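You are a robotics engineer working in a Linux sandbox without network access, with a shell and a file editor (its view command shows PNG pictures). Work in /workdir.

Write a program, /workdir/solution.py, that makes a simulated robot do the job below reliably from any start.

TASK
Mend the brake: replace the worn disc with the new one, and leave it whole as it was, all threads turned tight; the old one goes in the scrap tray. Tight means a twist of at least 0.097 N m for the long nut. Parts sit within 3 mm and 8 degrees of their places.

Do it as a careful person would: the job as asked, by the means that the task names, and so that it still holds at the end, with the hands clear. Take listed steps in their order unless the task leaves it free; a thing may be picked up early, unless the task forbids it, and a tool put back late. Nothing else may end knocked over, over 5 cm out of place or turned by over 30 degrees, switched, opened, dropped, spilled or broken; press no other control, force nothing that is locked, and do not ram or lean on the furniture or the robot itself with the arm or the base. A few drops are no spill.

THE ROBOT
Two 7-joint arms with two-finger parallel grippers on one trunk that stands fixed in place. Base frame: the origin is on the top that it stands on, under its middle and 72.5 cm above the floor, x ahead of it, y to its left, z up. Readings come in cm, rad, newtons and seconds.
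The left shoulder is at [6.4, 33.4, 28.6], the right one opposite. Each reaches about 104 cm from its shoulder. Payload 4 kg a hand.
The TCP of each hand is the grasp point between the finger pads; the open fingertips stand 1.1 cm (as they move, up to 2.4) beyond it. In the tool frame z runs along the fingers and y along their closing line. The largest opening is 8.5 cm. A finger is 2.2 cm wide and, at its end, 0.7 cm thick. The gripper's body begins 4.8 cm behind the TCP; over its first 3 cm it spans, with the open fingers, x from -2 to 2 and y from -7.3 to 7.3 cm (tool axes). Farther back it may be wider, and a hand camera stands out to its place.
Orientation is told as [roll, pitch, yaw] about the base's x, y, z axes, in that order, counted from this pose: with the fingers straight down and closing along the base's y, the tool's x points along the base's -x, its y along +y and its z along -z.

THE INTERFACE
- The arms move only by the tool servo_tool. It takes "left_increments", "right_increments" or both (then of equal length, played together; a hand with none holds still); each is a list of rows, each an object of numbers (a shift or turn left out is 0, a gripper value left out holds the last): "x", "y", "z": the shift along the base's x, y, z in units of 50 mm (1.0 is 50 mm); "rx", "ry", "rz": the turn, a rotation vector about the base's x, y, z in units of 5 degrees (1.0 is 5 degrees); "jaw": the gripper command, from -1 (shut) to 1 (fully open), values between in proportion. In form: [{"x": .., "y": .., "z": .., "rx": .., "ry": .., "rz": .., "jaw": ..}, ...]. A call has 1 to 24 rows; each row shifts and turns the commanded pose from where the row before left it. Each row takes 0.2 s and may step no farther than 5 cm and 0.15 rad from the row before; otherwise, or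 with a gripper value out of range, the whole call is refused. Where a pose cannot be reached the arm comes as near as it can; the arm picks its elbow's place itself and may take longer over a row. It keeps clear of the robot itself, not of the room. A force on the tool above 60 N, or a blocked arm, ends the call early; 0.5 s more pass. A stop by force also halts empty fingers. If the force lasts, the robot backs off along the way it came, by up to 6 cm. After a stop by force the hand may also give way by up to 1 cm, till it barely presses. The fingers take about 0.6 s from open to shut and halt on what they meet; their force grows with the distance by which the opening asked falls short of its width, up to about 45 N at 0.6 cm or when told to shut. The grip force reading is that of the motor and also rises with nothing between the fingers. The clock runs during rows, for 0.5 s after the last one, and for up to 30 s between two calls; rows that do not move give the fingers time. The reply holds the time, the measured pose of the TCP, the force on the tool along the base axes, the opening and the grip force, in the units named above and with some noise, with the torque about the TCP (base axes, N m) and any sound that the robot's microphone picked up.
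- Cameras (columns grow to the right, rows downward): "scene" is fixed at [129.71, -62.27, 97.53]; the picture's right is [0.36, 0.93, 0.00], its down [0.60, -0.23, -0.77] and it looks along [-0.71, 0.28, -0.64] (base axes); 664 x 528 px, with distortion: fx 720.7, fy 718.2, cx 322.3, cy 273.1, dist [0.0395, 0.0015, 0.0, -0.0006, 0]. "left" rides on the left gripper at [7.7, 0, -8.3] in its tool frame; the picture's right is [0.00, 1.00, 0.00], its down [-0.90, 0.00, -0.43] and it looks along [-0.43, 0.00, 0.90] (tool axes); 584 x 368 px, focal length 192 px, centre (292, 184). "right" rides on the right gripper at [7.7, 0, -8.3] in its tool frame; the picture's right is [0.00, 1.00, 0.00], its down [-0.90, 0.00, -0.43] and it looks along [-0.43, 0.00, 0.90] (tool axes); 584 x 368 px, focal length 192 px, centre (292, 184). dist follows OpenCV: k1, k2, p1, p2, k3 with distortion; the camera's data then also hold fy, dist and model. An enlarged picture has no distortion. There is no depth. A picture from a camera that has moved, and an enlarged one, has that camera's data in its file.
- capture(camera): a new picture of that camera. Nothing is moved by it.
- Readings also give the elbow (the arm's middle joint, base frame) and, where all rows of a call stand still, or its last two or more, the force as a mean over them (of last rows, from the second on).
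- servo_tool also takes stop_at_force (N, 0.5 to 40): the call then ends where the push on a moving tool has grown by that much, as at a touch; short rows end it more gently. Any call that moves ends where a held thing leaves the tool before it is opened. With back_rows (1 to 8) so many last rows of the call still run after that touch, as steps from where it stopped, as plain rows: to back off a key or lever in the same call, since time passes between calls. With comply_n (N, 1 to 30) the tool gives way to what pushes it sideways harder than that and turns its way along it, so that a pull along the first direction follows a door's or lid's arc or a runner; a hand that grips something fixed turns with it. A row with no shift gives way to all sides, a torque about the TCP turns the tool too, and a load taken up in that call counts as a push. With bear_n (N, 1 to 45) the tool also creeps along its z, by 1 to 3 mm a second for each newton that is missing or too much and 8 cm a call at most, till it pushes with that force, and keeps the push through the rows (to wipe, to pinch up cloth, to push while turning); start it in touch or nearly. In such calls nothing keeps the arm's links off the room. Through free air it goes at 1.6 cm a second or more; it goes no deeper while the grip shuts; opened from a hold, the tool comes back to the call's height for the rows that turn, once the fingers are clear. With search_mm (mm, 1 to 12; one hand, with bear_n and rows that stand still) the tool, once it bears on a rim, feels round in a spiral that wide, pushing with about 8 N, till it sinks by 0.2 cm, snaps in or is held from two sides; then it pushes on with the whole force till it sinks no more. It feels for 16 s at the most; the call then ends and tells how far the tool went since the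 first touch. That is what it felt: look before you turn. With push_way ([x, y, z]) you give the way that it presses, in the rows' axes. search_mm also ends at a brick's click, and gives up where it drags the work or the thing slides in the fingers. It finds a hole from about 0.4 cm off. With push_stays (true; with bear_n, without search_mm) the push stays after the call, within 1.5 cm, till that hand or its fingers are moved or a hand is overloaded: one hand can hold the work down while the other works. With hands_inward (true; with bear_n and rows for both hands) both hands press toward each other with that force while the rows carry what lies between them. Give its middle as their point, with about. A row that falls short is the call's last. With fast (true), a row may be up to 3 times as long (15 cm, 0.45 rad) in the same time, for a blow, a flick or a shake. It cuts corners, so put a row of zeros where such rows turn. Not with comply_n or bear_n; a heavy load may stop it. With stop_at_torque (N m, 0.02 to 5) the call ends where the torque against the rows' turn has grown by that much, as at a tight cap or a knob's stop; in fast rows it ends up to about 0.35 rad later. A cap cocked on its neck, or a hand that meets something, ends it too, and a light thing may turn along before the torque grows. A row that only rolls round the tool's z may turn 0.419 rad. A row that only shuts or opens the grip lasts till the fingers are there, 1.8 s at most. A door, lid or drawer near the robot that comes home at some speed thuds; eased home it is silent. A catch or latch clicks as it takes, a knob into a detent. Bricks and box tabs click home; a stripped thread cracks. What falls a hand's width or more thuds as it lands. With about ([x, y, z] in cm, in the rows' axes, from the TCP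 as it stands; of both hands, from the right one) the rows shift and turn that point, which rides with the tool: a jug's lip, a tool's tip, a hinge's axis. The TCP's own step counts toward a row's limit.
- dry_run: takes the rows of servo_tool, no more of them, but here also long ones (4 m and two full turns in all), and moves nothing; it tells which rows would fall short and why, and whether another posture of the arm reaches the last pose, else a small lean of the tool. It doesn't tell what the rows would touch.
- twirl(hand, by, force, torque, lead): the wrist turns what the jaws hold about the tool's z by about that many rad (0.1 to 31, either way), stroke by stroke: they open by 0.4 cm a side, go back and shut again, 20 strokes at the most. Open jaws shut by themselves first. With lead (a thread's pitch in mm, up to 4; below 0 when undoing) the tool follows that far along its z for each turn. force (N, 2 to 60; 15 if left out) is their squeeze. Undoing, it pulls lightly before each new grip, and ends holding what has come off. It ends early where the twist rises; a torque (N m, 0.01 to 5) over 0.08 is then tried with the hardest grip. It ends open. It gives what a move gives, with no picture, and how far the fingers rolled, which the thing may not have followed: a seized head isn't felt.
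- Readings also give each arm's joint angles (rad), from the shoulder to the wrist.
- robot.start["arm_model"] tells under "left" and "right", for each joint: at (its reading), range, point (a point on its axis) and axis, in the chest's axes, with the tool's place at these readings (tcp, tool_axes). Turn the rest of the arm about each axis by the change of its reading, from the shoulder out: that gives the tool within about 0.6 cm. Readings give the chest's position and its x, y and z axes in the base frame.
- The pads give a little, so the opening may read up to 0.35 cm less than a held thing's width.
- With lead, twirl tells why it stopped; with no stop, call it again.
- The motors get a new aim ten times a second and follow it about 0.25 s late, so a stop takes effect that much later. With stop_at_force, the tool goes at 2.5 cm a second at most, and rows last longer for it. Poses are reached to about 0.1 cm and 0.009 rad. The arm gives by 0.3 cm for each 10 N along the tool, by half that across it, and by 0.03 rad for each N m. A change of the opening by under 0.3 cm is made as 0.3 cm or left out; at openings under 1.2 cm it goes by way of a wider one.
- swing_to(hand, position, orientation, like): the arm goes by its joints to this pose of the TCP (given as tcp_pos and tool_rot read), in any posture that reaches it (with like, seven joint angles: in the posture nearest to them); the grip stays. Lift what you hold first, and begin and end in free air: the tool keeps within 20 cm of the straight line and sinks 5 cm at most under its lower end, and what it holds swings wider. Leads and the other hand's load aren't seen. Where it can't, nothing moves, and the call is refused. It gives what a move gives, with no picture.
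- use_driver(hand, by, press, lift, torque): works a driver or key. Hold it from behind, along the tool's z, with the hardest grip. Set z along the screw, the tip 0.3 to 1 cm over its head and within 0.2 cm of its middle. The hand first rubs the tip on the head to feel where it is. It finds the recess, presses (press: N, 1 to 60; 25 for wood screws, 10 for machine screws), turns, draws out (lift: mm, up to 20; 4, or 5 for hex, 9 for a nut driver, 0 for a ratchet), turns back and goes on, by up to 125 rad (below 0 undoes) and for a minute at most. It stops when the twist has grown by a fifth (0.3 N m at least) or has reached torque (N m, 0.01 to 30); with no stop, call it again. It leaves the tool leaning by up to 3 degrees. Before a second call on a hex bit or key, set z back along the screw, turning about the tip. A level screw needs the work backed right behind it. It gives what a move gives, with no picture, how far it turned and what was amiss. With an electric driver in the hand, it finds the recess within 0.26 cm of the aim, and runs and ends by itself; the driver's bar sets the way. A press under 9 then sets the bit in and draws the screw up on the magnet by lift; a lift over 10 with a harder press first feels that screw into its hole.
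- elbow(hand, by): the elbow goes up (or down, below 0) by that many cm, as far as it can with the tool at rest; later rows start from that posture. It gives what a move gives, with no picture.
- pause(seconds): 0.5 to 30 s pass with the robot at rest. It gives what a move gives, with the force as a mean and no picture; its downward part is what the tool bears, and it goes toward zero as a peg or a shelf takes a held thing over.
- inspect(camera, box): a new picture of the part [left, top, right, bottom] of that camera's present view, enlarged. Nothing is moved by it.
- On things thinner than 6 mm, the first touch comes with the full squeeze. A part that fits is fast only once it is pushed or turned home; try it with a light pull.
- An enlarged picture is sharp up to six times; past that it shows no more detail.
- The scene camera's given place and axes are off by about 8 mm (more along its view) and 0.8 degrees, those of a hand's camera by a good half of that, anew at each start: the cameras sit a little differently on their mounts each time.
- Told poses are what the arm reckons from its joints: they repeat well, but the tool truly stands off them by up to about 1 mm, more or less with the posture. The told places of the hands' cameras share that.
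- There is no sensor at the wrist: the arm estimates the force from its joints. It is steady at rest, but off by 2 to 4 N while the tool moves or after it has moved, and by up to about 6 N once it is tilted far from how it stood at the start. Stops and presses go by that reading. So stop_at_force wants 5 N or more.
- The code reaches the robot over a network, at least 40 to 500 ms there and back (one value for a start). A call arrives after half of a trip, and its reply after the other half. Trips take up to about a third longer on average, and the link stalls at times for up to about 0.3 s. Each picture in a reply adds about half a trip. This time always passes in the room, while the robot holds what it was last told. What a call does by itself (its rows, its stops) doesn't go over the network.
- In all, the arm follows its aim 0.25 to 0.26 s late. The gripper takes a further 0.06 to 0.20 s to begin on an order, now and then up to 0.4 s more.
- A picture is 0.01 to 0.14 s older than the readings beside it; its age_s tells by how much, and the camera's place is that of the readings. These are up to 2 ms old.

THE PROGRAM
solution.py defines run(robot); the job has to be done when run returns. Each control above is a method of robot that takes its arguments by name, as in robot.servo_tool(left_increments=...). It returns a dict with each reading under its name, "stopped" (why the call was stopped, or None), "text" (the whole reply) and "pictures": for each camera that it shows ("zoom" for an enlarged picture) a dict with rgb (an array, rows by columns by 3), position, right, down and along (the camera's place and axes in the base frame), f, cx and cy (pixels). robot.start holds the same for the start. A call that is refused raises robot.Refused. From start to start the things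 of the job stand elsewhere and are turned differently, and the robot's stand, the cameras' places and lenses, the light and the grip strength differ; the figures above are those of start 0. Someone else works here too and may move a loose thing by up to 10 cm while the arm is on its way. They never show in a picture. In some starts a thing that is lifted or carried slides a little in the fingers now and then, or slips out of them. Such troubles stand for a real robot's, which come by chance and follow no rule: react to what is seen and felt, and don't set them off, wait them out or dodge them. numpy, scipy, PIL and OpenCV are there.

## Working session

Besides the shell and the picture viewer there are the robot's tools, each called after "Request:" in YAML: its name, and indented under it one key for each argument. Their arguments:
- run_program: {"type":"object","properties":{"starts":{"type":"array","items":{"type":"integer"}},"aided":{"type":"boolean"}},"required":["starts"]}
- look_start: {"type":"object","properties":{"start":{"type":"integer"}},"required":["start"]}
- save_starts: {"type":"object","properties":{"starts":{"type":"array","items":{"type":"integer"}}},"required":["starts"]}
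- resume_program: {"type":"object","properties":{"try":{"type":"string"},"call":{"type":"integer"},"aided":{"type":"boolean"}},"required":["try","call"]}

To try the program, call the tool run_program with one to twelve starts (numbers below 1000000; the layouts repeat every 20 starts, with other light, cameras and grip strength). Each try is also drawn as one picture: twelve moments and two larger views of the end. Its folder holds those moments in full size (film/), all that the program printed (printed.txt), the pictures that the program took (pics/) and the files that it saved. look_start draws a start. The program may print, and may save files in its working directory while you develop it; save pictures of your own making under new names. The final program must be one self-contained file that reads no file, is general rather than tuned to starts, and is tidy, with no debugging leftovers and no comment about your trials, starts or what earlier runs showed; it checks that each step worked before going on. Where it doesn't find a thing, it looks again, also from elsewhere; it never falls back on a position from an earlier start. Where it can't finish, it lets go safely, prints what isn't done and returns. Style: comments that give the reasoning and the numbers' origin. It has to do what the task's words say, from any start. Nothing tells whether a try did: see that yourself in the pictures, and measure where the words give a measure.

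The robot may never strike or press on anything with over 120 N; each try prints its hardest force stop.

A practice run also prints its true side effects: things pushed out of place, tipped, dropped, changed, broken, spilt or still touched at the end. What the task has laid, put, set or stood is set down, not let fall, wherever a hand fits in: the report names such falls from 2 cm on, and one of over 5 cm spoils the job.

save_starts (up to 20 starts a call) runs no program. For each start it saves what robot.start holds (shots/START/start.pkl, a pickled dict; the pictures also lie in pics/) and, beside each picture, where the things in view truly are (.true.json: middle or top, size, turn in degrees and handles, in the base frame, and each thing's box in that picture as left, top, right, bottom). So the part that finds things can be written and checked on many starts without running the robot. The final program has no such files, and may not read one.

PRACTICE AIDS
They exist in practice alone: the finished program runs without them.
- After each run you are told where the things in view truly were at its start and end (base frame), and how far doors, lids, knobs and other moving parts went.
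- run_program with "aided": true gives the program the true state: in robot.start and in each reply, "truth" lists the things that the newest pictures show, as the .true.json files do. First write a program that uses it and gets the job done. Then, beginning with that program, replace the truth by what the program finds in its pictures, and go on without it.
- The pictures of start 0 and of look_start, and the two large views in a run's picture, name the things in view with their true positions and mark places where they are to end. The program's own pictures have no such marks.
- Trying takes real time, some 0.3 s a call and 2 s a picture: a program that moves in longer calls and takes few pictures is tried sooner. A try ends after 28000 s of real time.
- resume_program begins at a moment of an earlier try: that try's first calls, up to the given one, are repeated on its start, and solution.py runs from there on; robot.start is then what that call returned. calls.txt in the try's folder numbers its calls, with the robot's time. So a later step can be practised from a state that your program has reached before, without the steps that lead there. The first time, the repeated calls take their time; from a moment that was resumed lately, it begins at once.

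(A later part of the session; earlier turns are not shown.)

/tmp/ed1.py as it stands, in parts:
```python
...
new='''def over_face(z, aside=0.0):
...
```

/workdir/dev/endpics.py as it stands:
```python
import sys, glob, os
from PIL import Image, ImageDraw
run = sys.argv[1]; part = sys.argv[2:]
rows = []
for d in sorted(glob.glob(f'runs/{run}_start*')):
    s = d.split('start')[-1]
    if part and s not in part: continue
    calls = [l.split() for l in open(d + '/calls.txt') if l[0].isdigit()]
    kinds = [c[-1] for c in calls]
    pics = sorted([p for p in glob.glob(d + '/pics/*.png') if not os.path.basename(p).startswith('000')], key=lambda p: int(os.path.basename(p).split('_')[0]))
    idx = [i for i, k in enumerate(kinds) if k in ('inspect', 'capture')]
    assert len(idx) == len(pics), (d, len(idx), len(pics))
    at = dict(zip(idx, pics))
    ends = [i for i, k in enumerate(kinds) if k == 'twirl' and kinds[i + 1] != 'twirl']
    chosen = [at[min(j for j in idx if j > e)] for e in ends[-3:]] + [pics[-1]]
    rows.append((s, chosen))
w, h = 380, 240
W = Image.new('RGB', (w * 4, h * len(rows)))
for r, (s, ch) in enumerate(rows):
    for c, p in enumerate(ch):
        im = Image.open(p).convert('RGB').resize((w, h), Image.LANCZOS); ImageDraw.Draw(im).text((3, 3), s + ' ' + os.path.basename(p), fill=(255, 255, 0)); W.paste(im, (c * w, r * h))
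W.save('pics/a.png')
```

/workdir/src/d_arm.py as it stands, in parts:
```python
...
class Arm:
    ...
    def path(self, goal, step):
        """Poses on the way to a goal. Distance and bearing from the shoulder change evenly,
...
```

View /workdir/pics/end050a.png

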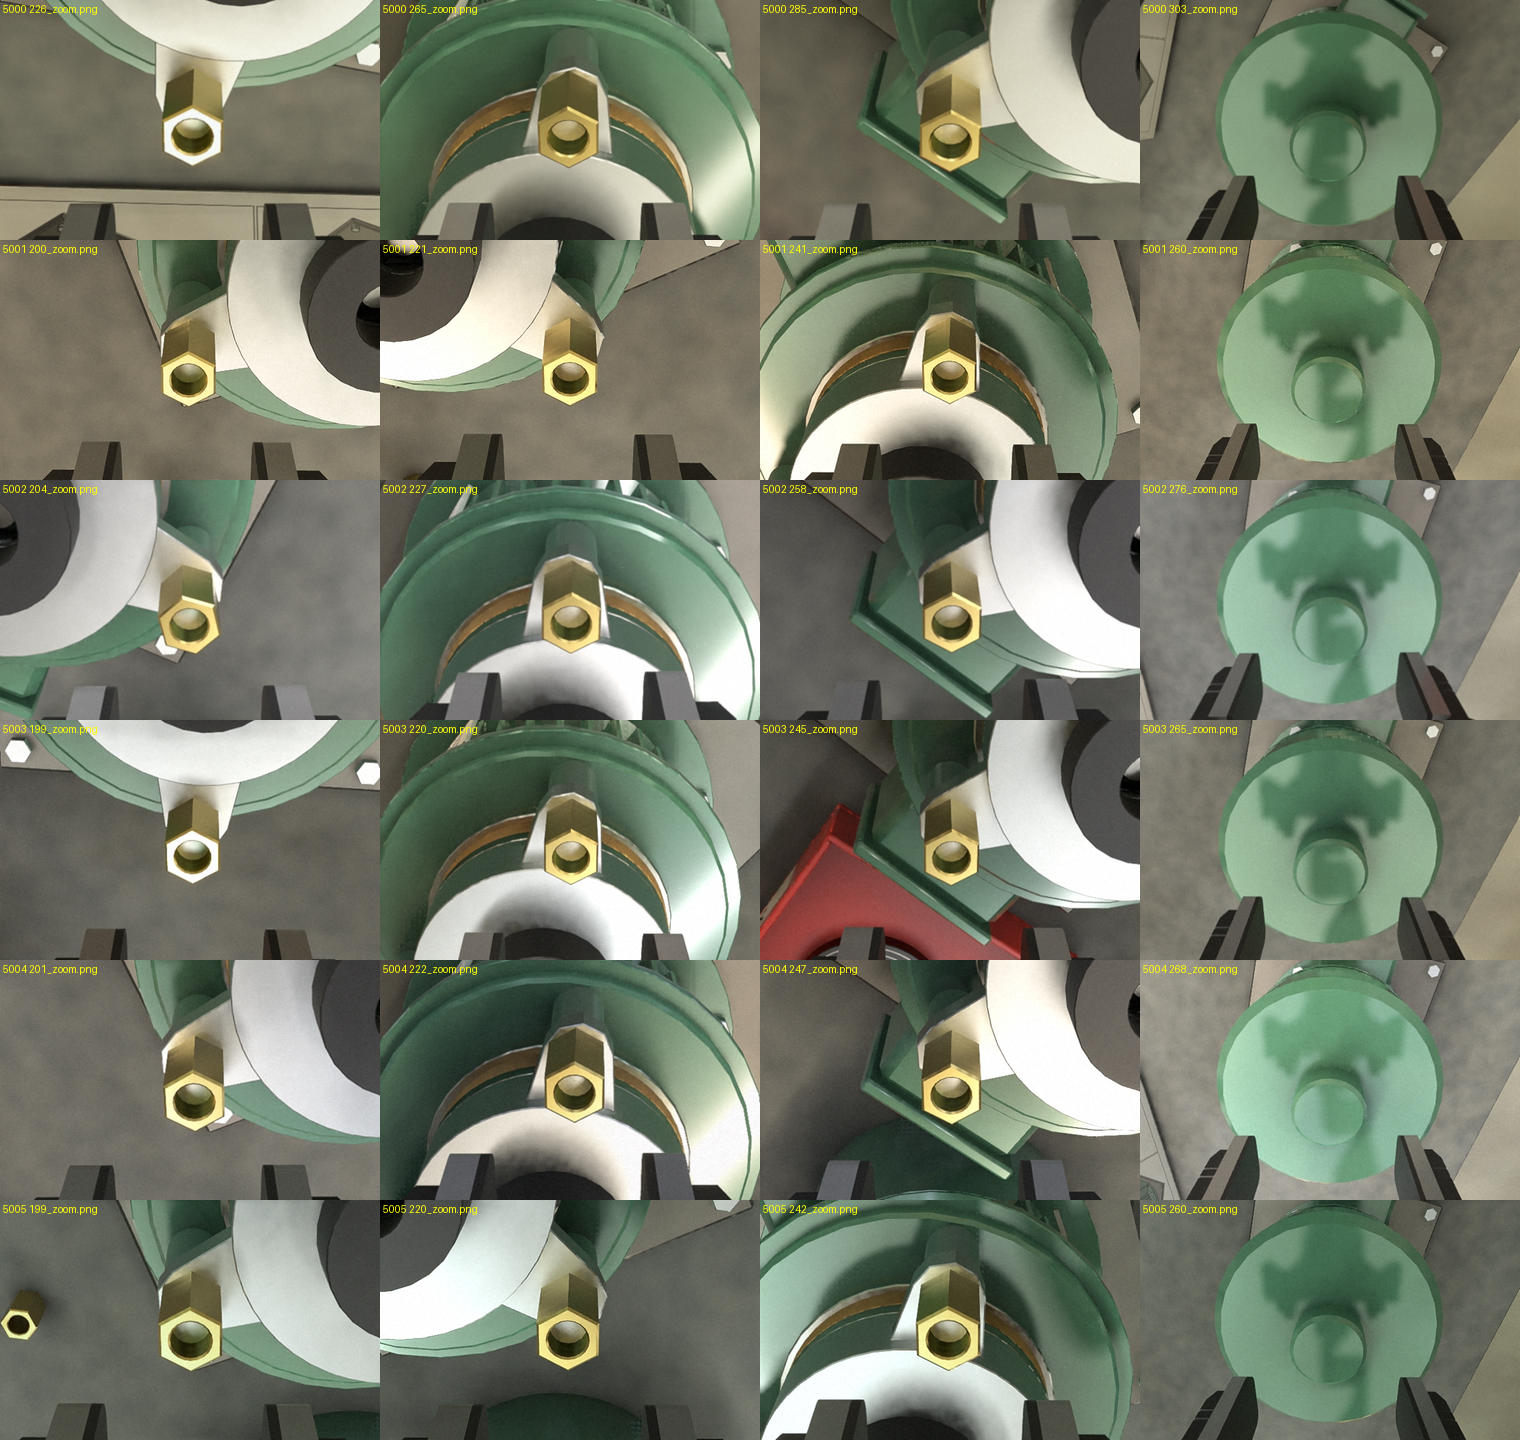

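View /workdir/pics/end050b.png

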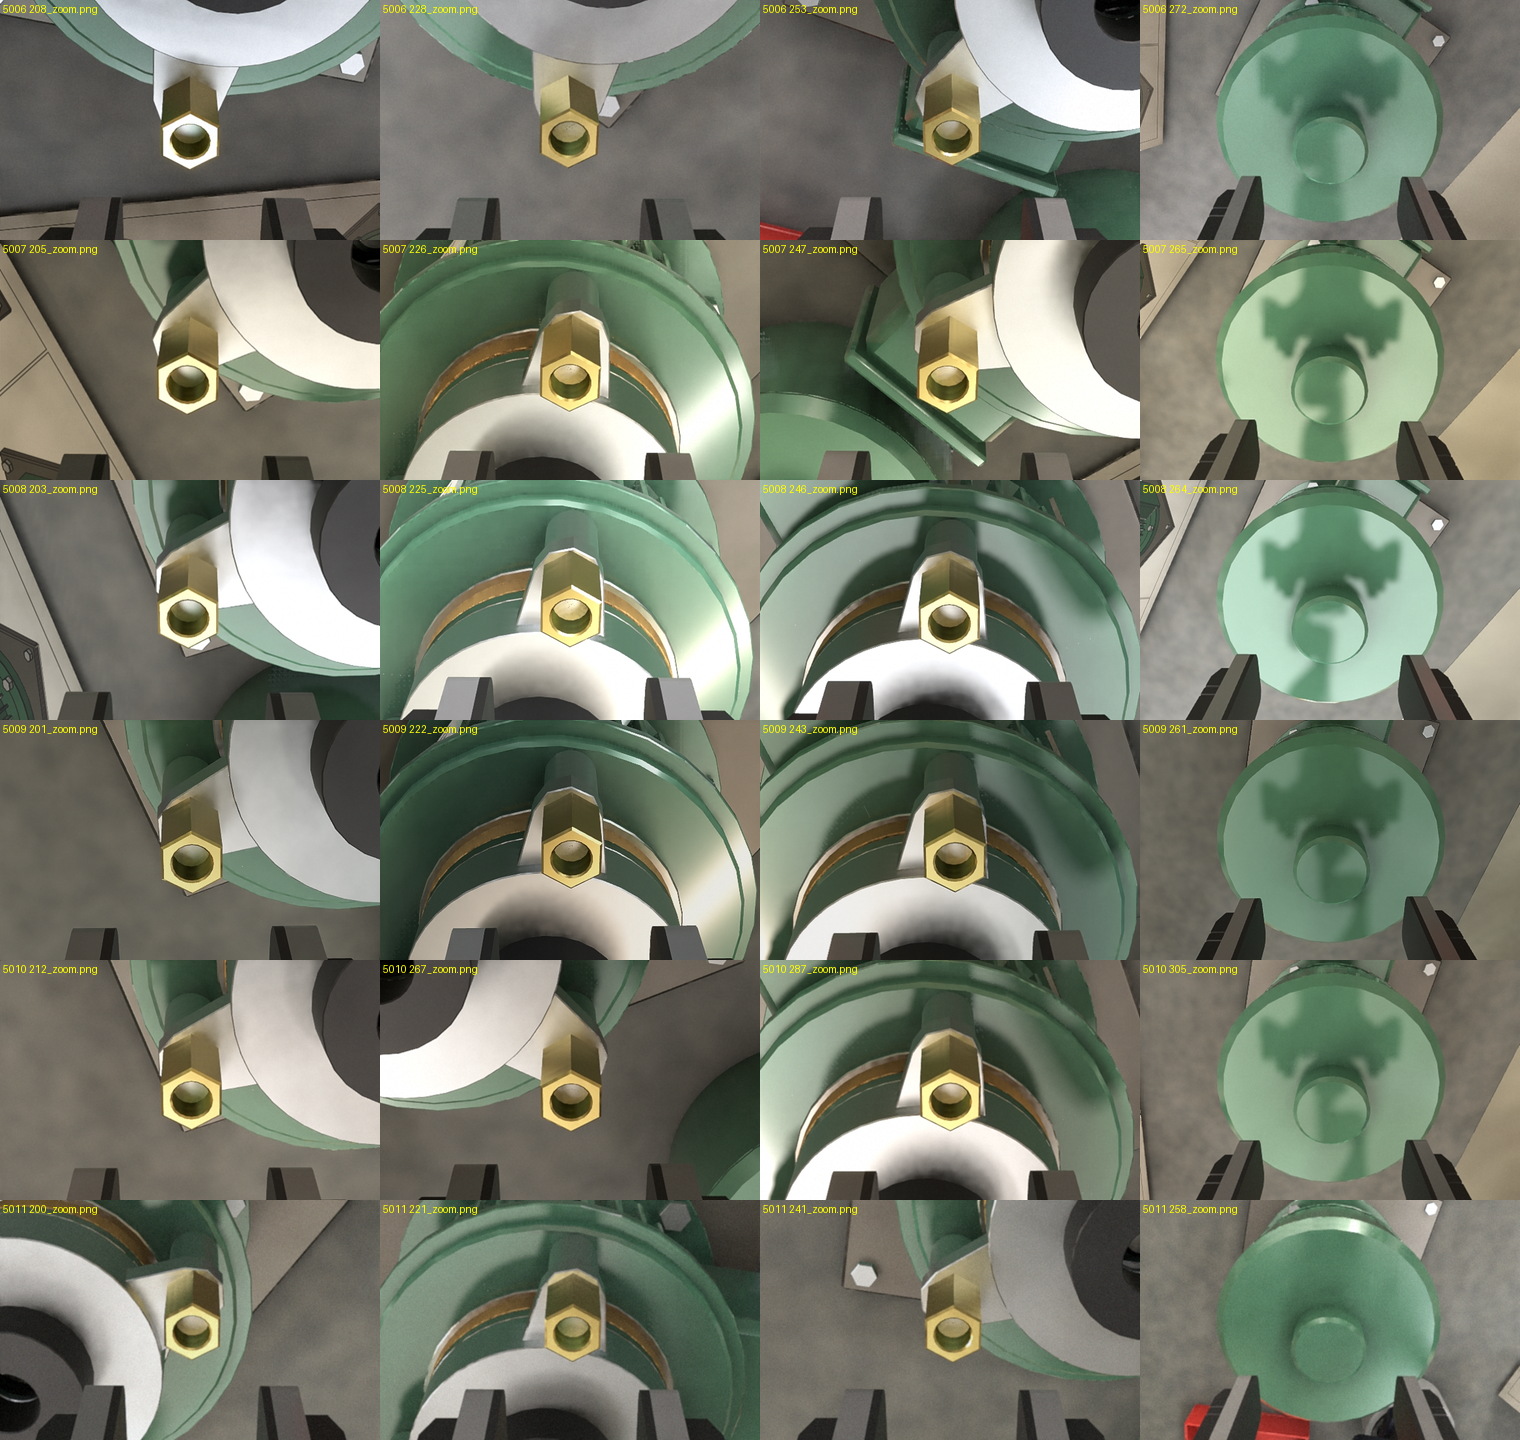

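```bash
cd /workdir && python3 - <<'E'
import glob, os
from PIL import Image, ImageDraw
d='runs/050_start5006'
pics=sorted([p for p in glob.glob(d+'/pics/*.png') if not os.path.basename(p).startswith('000')], key=lambda p:int(os.path.basename(p).split('_')[0]))
ch=[p for p in pics if 140<=int(os.path.basename(p).split('_')[0])<=200][:16]
w,h=320,200
W=Image.new('RGB',(w*4,h*((len(ch)+3)//4)))
for i,p in enumerate(ch):
    im=Image.open(p).convert('RGB').resize((w,h),Image.LANCZOS); ImageDraw.Draw(im).text((3,3),os.path.basename(p),fill=(255,255,0)); W.paste(im,(i%4*w,i//4*h))
W.save('pics/disc5006.png')
E
```

```text
(no output)
```

View /workdir/pics/disc5006.png

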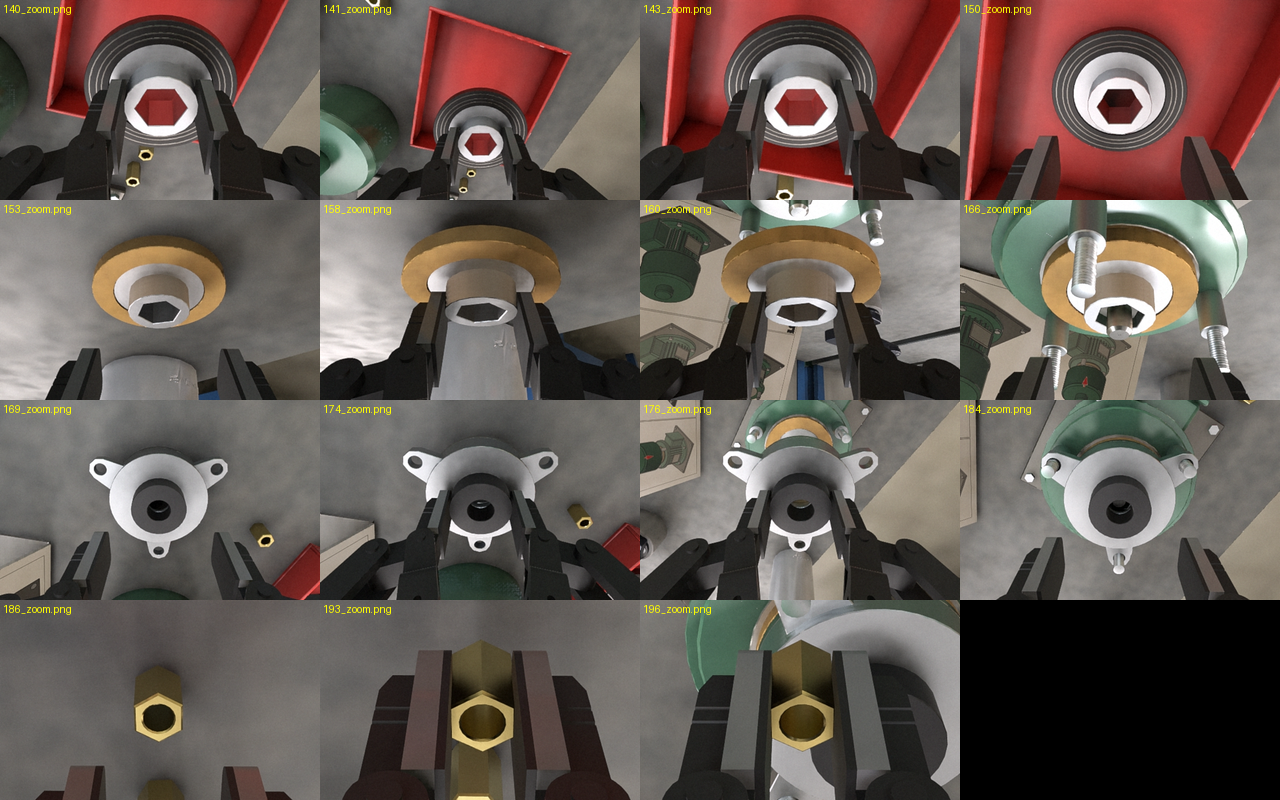

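Request:
run_program:
  starts: [5012,5013,5014,5015,5016,5017,5018,5019,6031,6020,6035,6037]

```text
start 5012: the program ran to its end; ended at 1555 s after 231 calls; force stops 0; side effects: none; picture: runs/051_start5012/film.png
truly, at the start (base frame, cm): new disc middle [24.1, -27.1, 1.1], turned -45.0 degrees; brake hood middle [45.0, -18.0, 14.0], turned 0.0 degrees; scrap tray top [74.5, -12.0, 0.4], turned -7.0 degrees; leaflet middle [33.7, 13.0, 13.3], turned -16.0 degrees; scrap tray middle [74.5, -12.0, 1.8], turned -7.0 degrees
truly, at the end (base frame, cm): brake hood middle [45.0, -18.0, 14.0], turned 0.0 degrees; worn disc middle [74.6, -12.0, 1.5], turned -7.0 degrees; scrap tray top [74.5, -12.0, 0.4], turned -7.0 degrees; leaflet middle [33.7, 13.0, 13.3], turned -16.0 degrees

start 5013: the program ran to its end; ended at 1591 s after 247 calls; force stops 0; side effects: none; picture: runs/051_start5013/film.png
truly, at the start (base frame, cm): new disc middle [30.6, -28.1, 1.1], turned -124.0 degrees; brake hood middle [55.0, -18.0, 14.0], turned 0.0 degrees; scrap tray top [79.1, -23.8, 0.4], turned 7.0 degrees; leaflet middle [47.9, 15.8, 13.3], turned -16.0 degrees
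truly, at the end (base frame, cm): new disc middle [55.0, -18.0, 11.6], turned -179.0 degrees; brake hood middle [55.0, -18.0, 14.0], turned 6.0 degrees; worn disc middle [76.9, -24.0, 1.5], turned -26.0 degrees; scrap tray top [79.1, -23.8, 0.4], turned 7.0 degrees; leaflet middle [47.9, 15.8, 13.3], turned -16.0 degrees; scrap tray middle [79.1, -23.8, 1.8], turned 7.0 degrees
Trying again: the hood slipped out of the fingers.

start 5014: the program ran to its end; ended at 1496 s after 239 calls; force stops 0; side effects: none; picture: runs/051_start5014/film.png
truly, at the start (base frame, cm): new disc middle [20.1, -22.3, 1.1], turned 164.0 degrees; brake hood middle [45.0, -18.0, 14.0], turned 0.0 degrees; scrap tray top [65.4, -25.7, 0.4], turned -18.0 degrees; leaflet middle [29.7, 4.6, 13.3], turned -4.0 degrees
truly, at the end (base frame, cm): new disc middle [45.0, -18.0, 11.6], turned 120.0 degrees; brake hood middle [45.0, -18.0, 14.0], turned 0.0 degrees; worn disc middle [65.4, -25.7, 1.5], turned -18.0 degrees; scrap tray top [65.4, -25.7, 0.4], turned -18.0 degrees; leaflet middle [29.7, 4.6, 13.3], turned -4.0 degrees; scrap tray middle [65.4, -25.7, 1.8], turned -18.0 degrees
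Trying again: the magnet slipped out of the fingers.

start 5015: the program ran to its end; ended at 1545 s after 245 calls; force stops 0; side effects: none; picture: runs/051_start5015/film.png
truly, at the start (base frame, cm): new disc middle [25.9, -40.4, 1.1], turned -98.0 degrees; brake hood middle [18.0, -15.0, 14.0], turned 90.0 degrees; scrap tray top [19.3, 16.4, 0.4], turned 113.0 degrees; scrap tray middle [19.3, 16.4, 1.8], turned 113.0 degrees
truly, at the end (base frame, cm): new disc middle [18.0, -15.0, 11.6], turned -148.0 degrees; brake magnet middle [17.0, -15.1, 13.3], turned 90.0 degrees; long nut middle [13.0, -15.0, 14.3], turned -108.0 degrees; long nut middle [20.5, -19.3, 14.3], turned -111.0 degrees; long nut middle [20.5, -10.7, 14.3], turned -110.0 degrees; brake hood middle [18.0, -15.0, 14.0], turned 91.0 degrees; worn disc middle [19.3, 16.4, 1.5], turned 128.0 degrees; scrap tray top [19.3, 16.4, 0.4], turned 113.0 degrees; leaflet middle [-14.0, -27.9, 13.3], turned 99.0 degrees
Trying again: the long nut 3 is not where it was.

start 5016: the program ran to its end; ended at 1588 s after 263 calls; force stops 0; side effects: none; picture: runs/051_start5016/film.png
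truly, at the start (base frame, cm): new disc middle [37.9, -24.7, 1.1], turned 171.0 degrees; brake hood middle [55.0, -18.0, 14.0], turned 0.0 degrees; scrap tray top [77.0, -20.9, 0.4], turned 9.0 degrees; leaflet middle [55.0, 10.0, 13.3], turned 19.0 degrees
truly, at the end (base frame, cm): new disc middle [55.0, -18.0, 11.6], turned -120.0 degrees; brake hood middle [55.0, -18.0, 14.0], turned 1.0 degrees; worn disc middle [77.1, -20.8, 1.5], turned -17.0 degrees; scrap tray top [77.0, -20.9, 0.4], turned 9.0 degrees; leaflet middle [55.0, 10.0, 13.3], turned 19.0 degrees; scrap tray middle [77.0, -20.9, 1.8], turned 9.0 degrees
Trying again: the magnet slipped out of the fingers.
Trying again: the magnet is not where it was.

start 5017: the program ran to its end; ended at 1489 s after 231 calls; force stops 0; side effects: none; picture: runs/051_start5017/film.png
truly, at the start (base frame, cm): new disc middle [27.0, -11.0, 1.1], turned 166.0 degrees; brake hood middle [18.0, 5.0, 14.0], turned 90.0 degrees; scrap tray top [22.0, 24.3, 0.4], turned 91.0 degrees; scrap tray middle [22.0, 24.3, 1.8], turned 91.0 degrees
truly, at the end (base frame, cm): new disc middle [18.0, 5.0, 11.6], turned -150.0 degrees; brake hood middle [18.0, 5.0, 14.0], turned 90.0 degrees; worn disc middle [22.1, 24.1, 1.5], turned 90.0 degrees; scrap tray top [22.0, 24.3, 0.4], turned 91.0 degrees; scrap tray middle [22.0, 24.3, 1.8], turned 91.0 degrees

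start 5018: the program ran to its end; ended at 1500 s after 236 calls; force stops 0; side effects: none; picture: runs/051_start5018/film.png
truly, at the start (base frame, cm): new disc middle [34.7, -20.5, 1.1], turned 36.0 degrees; brake hood middle [55.0, -18.0, 14.0], turned 0.0 degrees; scrap tray top [84.7, -15.7, 0.4], turned 36.0 degrees; leaflet middle [48.2, 7.2, 13.3], turned 8.0 degrees
truly, at the end (base frame, cm): new disc middle [55.0, -18.0, 11.6], turned 62.0 degrees; brake hood middle [55.0, -18.0, 14.0], turned 1.0 degrees; worn disc middle [82.9, -17.0, 1.5], turned -23.0 degrees; scrap tray top [84.7, -15.7, 0.4], turned 36.0 degrees; leaflet middle [48.2, 7.2, 13.3], turned 8.0 degrees

start 5019: the program ran to its end; ended at 1490 s after 233 calls; force stops 0; side effects: none; picture: runs/051_start5019/film.png
truly, at the start (base frame, cm): new disc middle [22.9, -21.8, 1.1], turned 56.0 degrees; brake hood middle [45.0, -18.0, 14.0], turned 0.0 degrees; scrap tray top [77.0, -11.6, 0.4], turned -6.0 degrees; leaflet middle [35.3, 7.6, 13.3], turned 19.0 degrees
truly, at the end (base frame, cm): new disc middle [45.0, -18.0, 11.6], turned 1.0 degrees; brake hood middle [45.0, -18.0, 14.0], turned 0.0 degrees; worn disc middle [77.0, -11.6, 1.5], turned -20.0 degrees; scrap tray top [77.0, -11.6, 0.4], turned -6.0 degrees; leaflet middle [35.3, 7.6, 13.3], turned 19.0 degrees

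start 6031: the program ran to its end; ended at 1548 s after 236 calls; force stops 0; side effects: none; picture: runs/051_start6031/film.png
truly, at the start (base frame, cm): new disc middle [23.2, -33.9, 1.1], turned -131.0 degrees; brake hood middle [13.0, -15.0, 14.0], turned 90.0 degrees; scrap tray top [16.6, 12.6, 0.4], turned 96.0 degrees
truly, at the end (base frame, cm): new disc middle [13.0, -15.0, 11.6], turned -151.0 degrees; brake hood middle [13.0, -15.0, 14.0], turned 91.0 degrees; worn disc middle [16.6, 12.8, 1.5], turned 68.0 degrees; scrap tray top [16.6, 12.6, 0.4], turned 96.0 degrees

start 6020: the program ran to its end; ended at 1470 s after 245 calls; force stops 0; side effects: none; picture: runs/051_start6020/film.png
truly, at the start (base frame, cm): new disc middle [20.6, -31.5, 1.1], turned -94.0 degrees; brake hood middle [35.0, -18.0, 14.0], turned 0.0 degrees; scrap tray top [65.0, -18.7, 0.4], turned -8.0 degrees; leaflet middle [38.6, 8.5, 13.3], turned 10.0 degrees; scrap tray middle [65.0, -18.7, 1.8], turned -8.0 degrees
truly, at the end (base frame, cm): brake hood middle [35.0, -18.0, 14.0], turned 0.0 degrees; worn disc middle [65.0, -18.7, 1.5], turned -7.0 degrees; scrap tray top [65.0, -18.7, 0.4], turned -8.0 degrees; leaflet middle [38.6, 8.5, 13.3], turned 10.0 degrees
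Trying again: the long nut 2 is not where it was.

start 6035: the program ran to its end; ended at 1528 s after 239 calls; force stops 0; side effects: none; picture: runs/051_start6035/film.png
truly, at the start (base frame, cm): new disc middle [25.9, -40.4, 1.1], turned -98.0 degrees; brake hood middle [18.0, -15.0, 14.0], turned 90.0 degrees; scrap tray top [19.3, 16.4, 0.4], turned 113.0 degrees
truly, at the end (base frame, cm): new disc middle [18.0, -15.0, 11.6], turned -149.0 degrees; brake hood middle [18.0, -15.0, 14.0], turned 91.0 degrees; worn disc middle [19.4, 16.5, 1.5], turned 128.0 degrees; scrap tray top [19.3, 16.4, 0.4], turned 113.0 degrees

start 6037: the program ran to its end; ended at 1492 s after 233 calls; force stops 0; side effects: none; picture: runs/051_start6037/film.png
truly, at the start (base frame, cm): new disc middle [27.0, -11.0, 1.1], turned 166.0 degrees; brake hood middle [18.0, 5.0, 14.0], turned 90.0 degrees; scrap tray top [22.0, 24.3, 0.4], turned 91.0 degrees; scrap tray middle [22.0, 24.3, 1.8], turned 91.0 degrees
truly, at the end (base frame, cm): new disc middle [18.0, 5.0, 11.6], turned -148.0 degrees; brake hood middle [18.0, 5.0, 14.0], turned 84.0 degrees; worn disc middle [22.1, 24.3, 1.5], turned 105.0 degrees; scrap tray top [22.0, 24.3, 0.4], turned 91.0 degrees; scrap tray middle [22.0, 24.3, 1.8], turned 91.0 degrees
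Trying again: the long nut 2 slipped out of the fingers.
```

```bash
cd /workdir && cmp solution.py old/solution_050.py && cmp solution.py runs/051_start5012/solution.py && echo same; python3 dev/endpics.py 051 5012 5013 5014 5015 5016 5017 && cp pics/a.png pics/end051a.png && python3 dev/endpics.py 051 5018 5019 6020 6031 6035 6037 && cp pics/a.png pics/end051b.png; for s in runs/051_start*; do echo $s $(grep -c twirl $s/calls.txt) $(cat $s/printed.txt | tr '\n' ' '); done
```

```text
same
runs/051_start5012 18
runs/051_start5013 18 Trying again: the hood slipped out of the fingers.
runs/051_start5014 18 Trying again: the magnet slipped out of the fingers.
runs/051_start5015 18 Trying again: the long nut 3 is not where it was.
runs/051_start5016 18 Trying again: the magnet slipped out of the fingers. Trying again: the magnet is not where it was.
runs/051_start5017 18
runs/051_start5018 18
runs/051_start5019 18
runs/051_start6020 18 Trying again: the long nut 2 is not where it was.
runs/051_start6031 19
runs/051_start6035 18
runs/051_start6037 18 Trying again: the long nut 2 slipped out of the fingers.
```

View /workdir/pics/end051a.png

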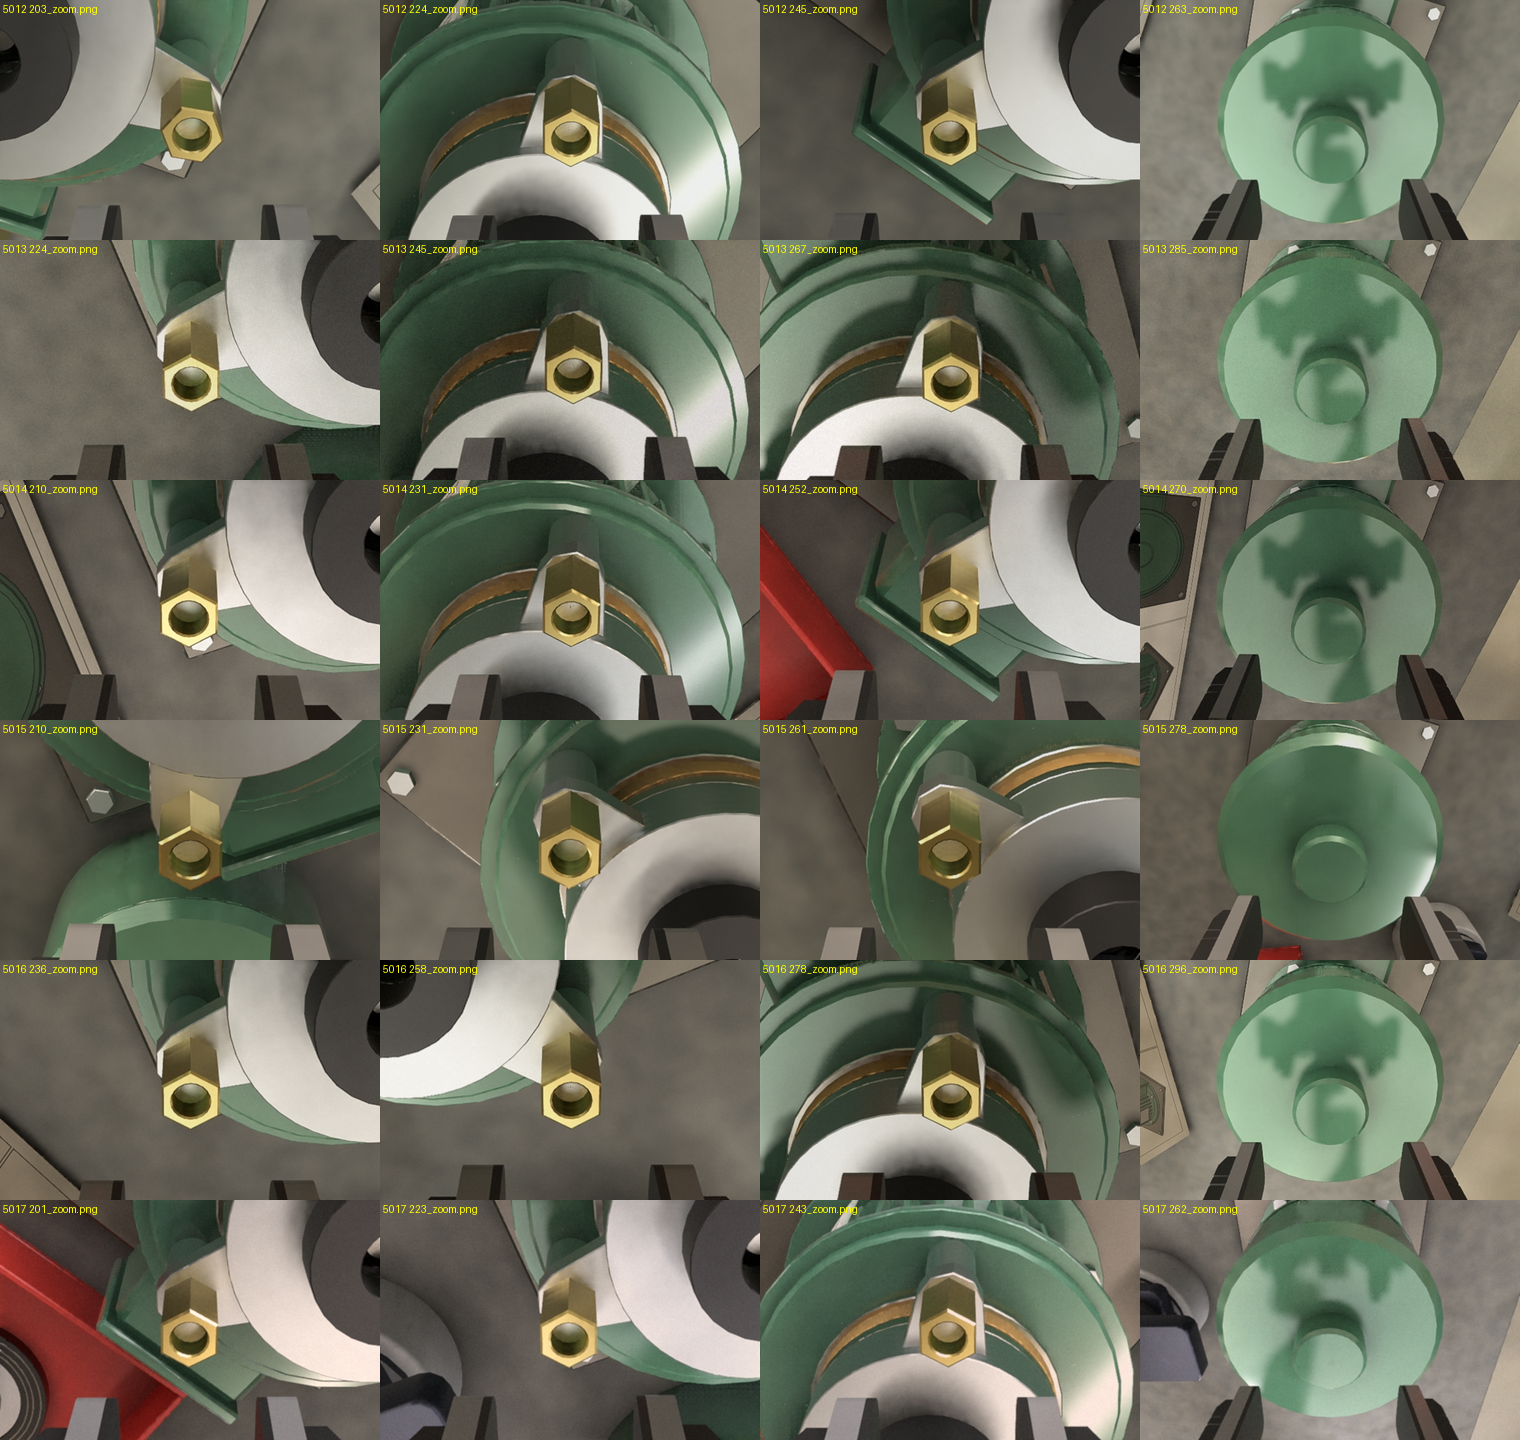

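View /workdir/pics/end051b.png

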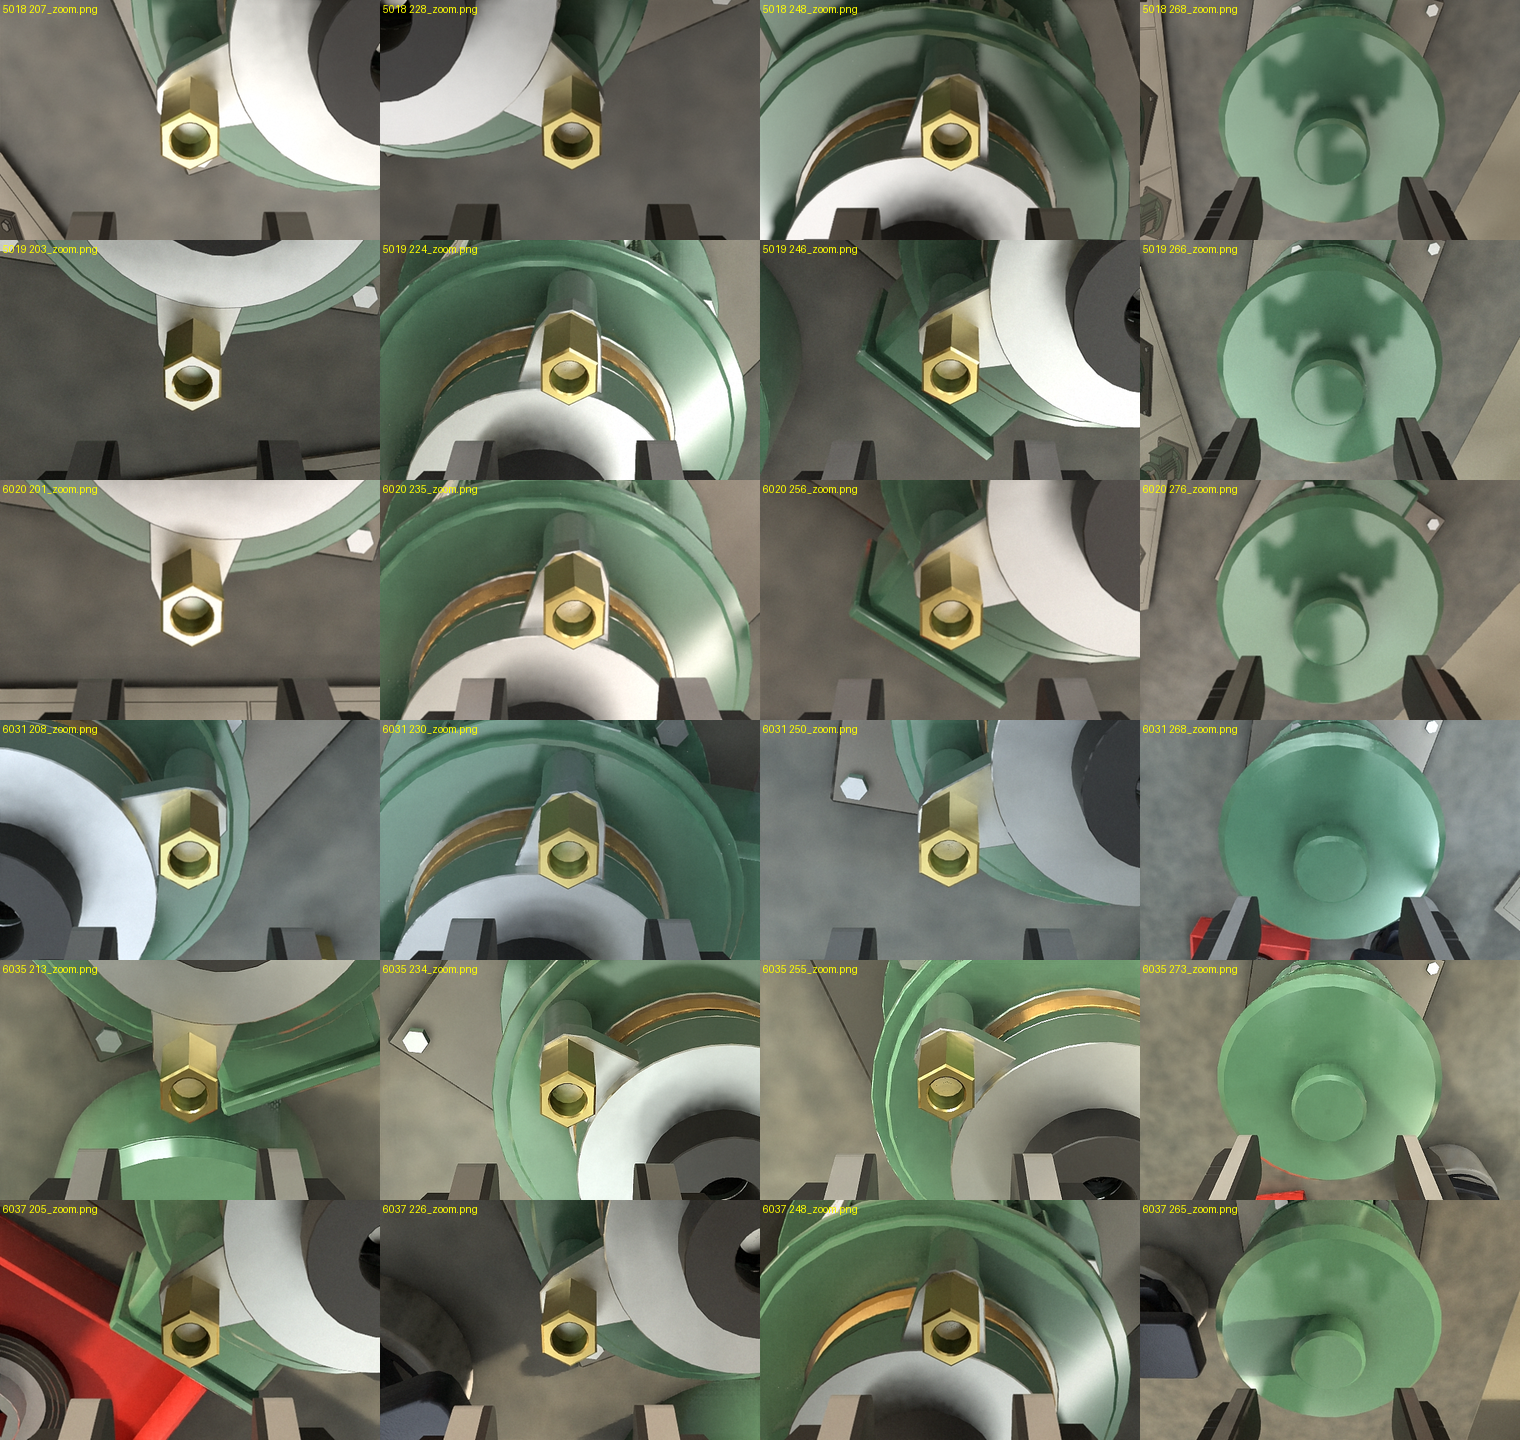

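```bash
cd /workdir && python3 - <<'E'
import glob, os
from PIL import Image, ImageDraw
d='runs/051_start6037'
n=lambda p:int(os.path.basename(p).split('_')[0])
pics=sorted([p for p in glob.glob(d+'/pics/*.png') if not os.path.basename(p).startswith('000')], key=n)
ch=pics[5:12]+pics[-5:]
w,h=380,240
W=Image.new('RGB',(w*4,h*((len(ch)+3)//4)))
for i,p in enumerate(ch):
    im=Image.open(p).convert('RGB').resize((w,h),Image.LANCZOS); ImageDraw.Draw(im).text((3,3),os.path.basename(p),fill=(255,255,0)); W.paste(im,(i%4*w,i//4*h))
W.save('pics/hood6037.png')
E
cat runs/05[01]_start*/printed.txt | sort | uniq -c; grep -l slipped runs/05[01]_start*/printed.txt | wc -l; grep -l "not where" runs/05[01]_start*/printed.txt | wc -l; grep -l Stopped runs/05[01]_start*/printed.txt | wc -l
```

```text
      2 Trying again: the hood slipped out of the fingers.
      2 Trying again: the long nut 2 is not where it was.
      2 Trying again: the long nut 2 slipped out of the fingers.
      2 Trying again: the long nut 3 is not where it was.
      1 Trying again: the magnet is not where it was.
      2 Trying again: the magnet slipped out of the fingers.
5
5
0
```

View /workdir/pics/hood6037.png

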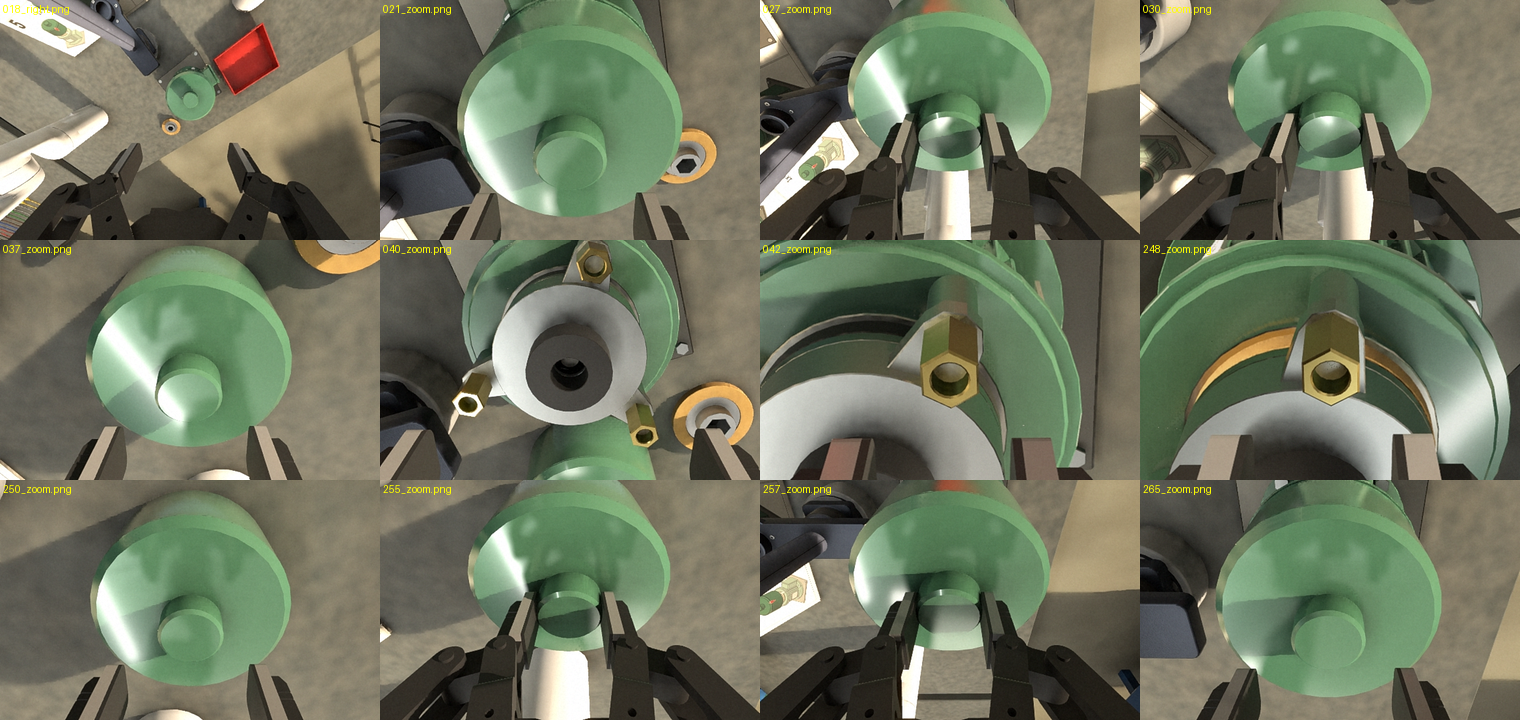

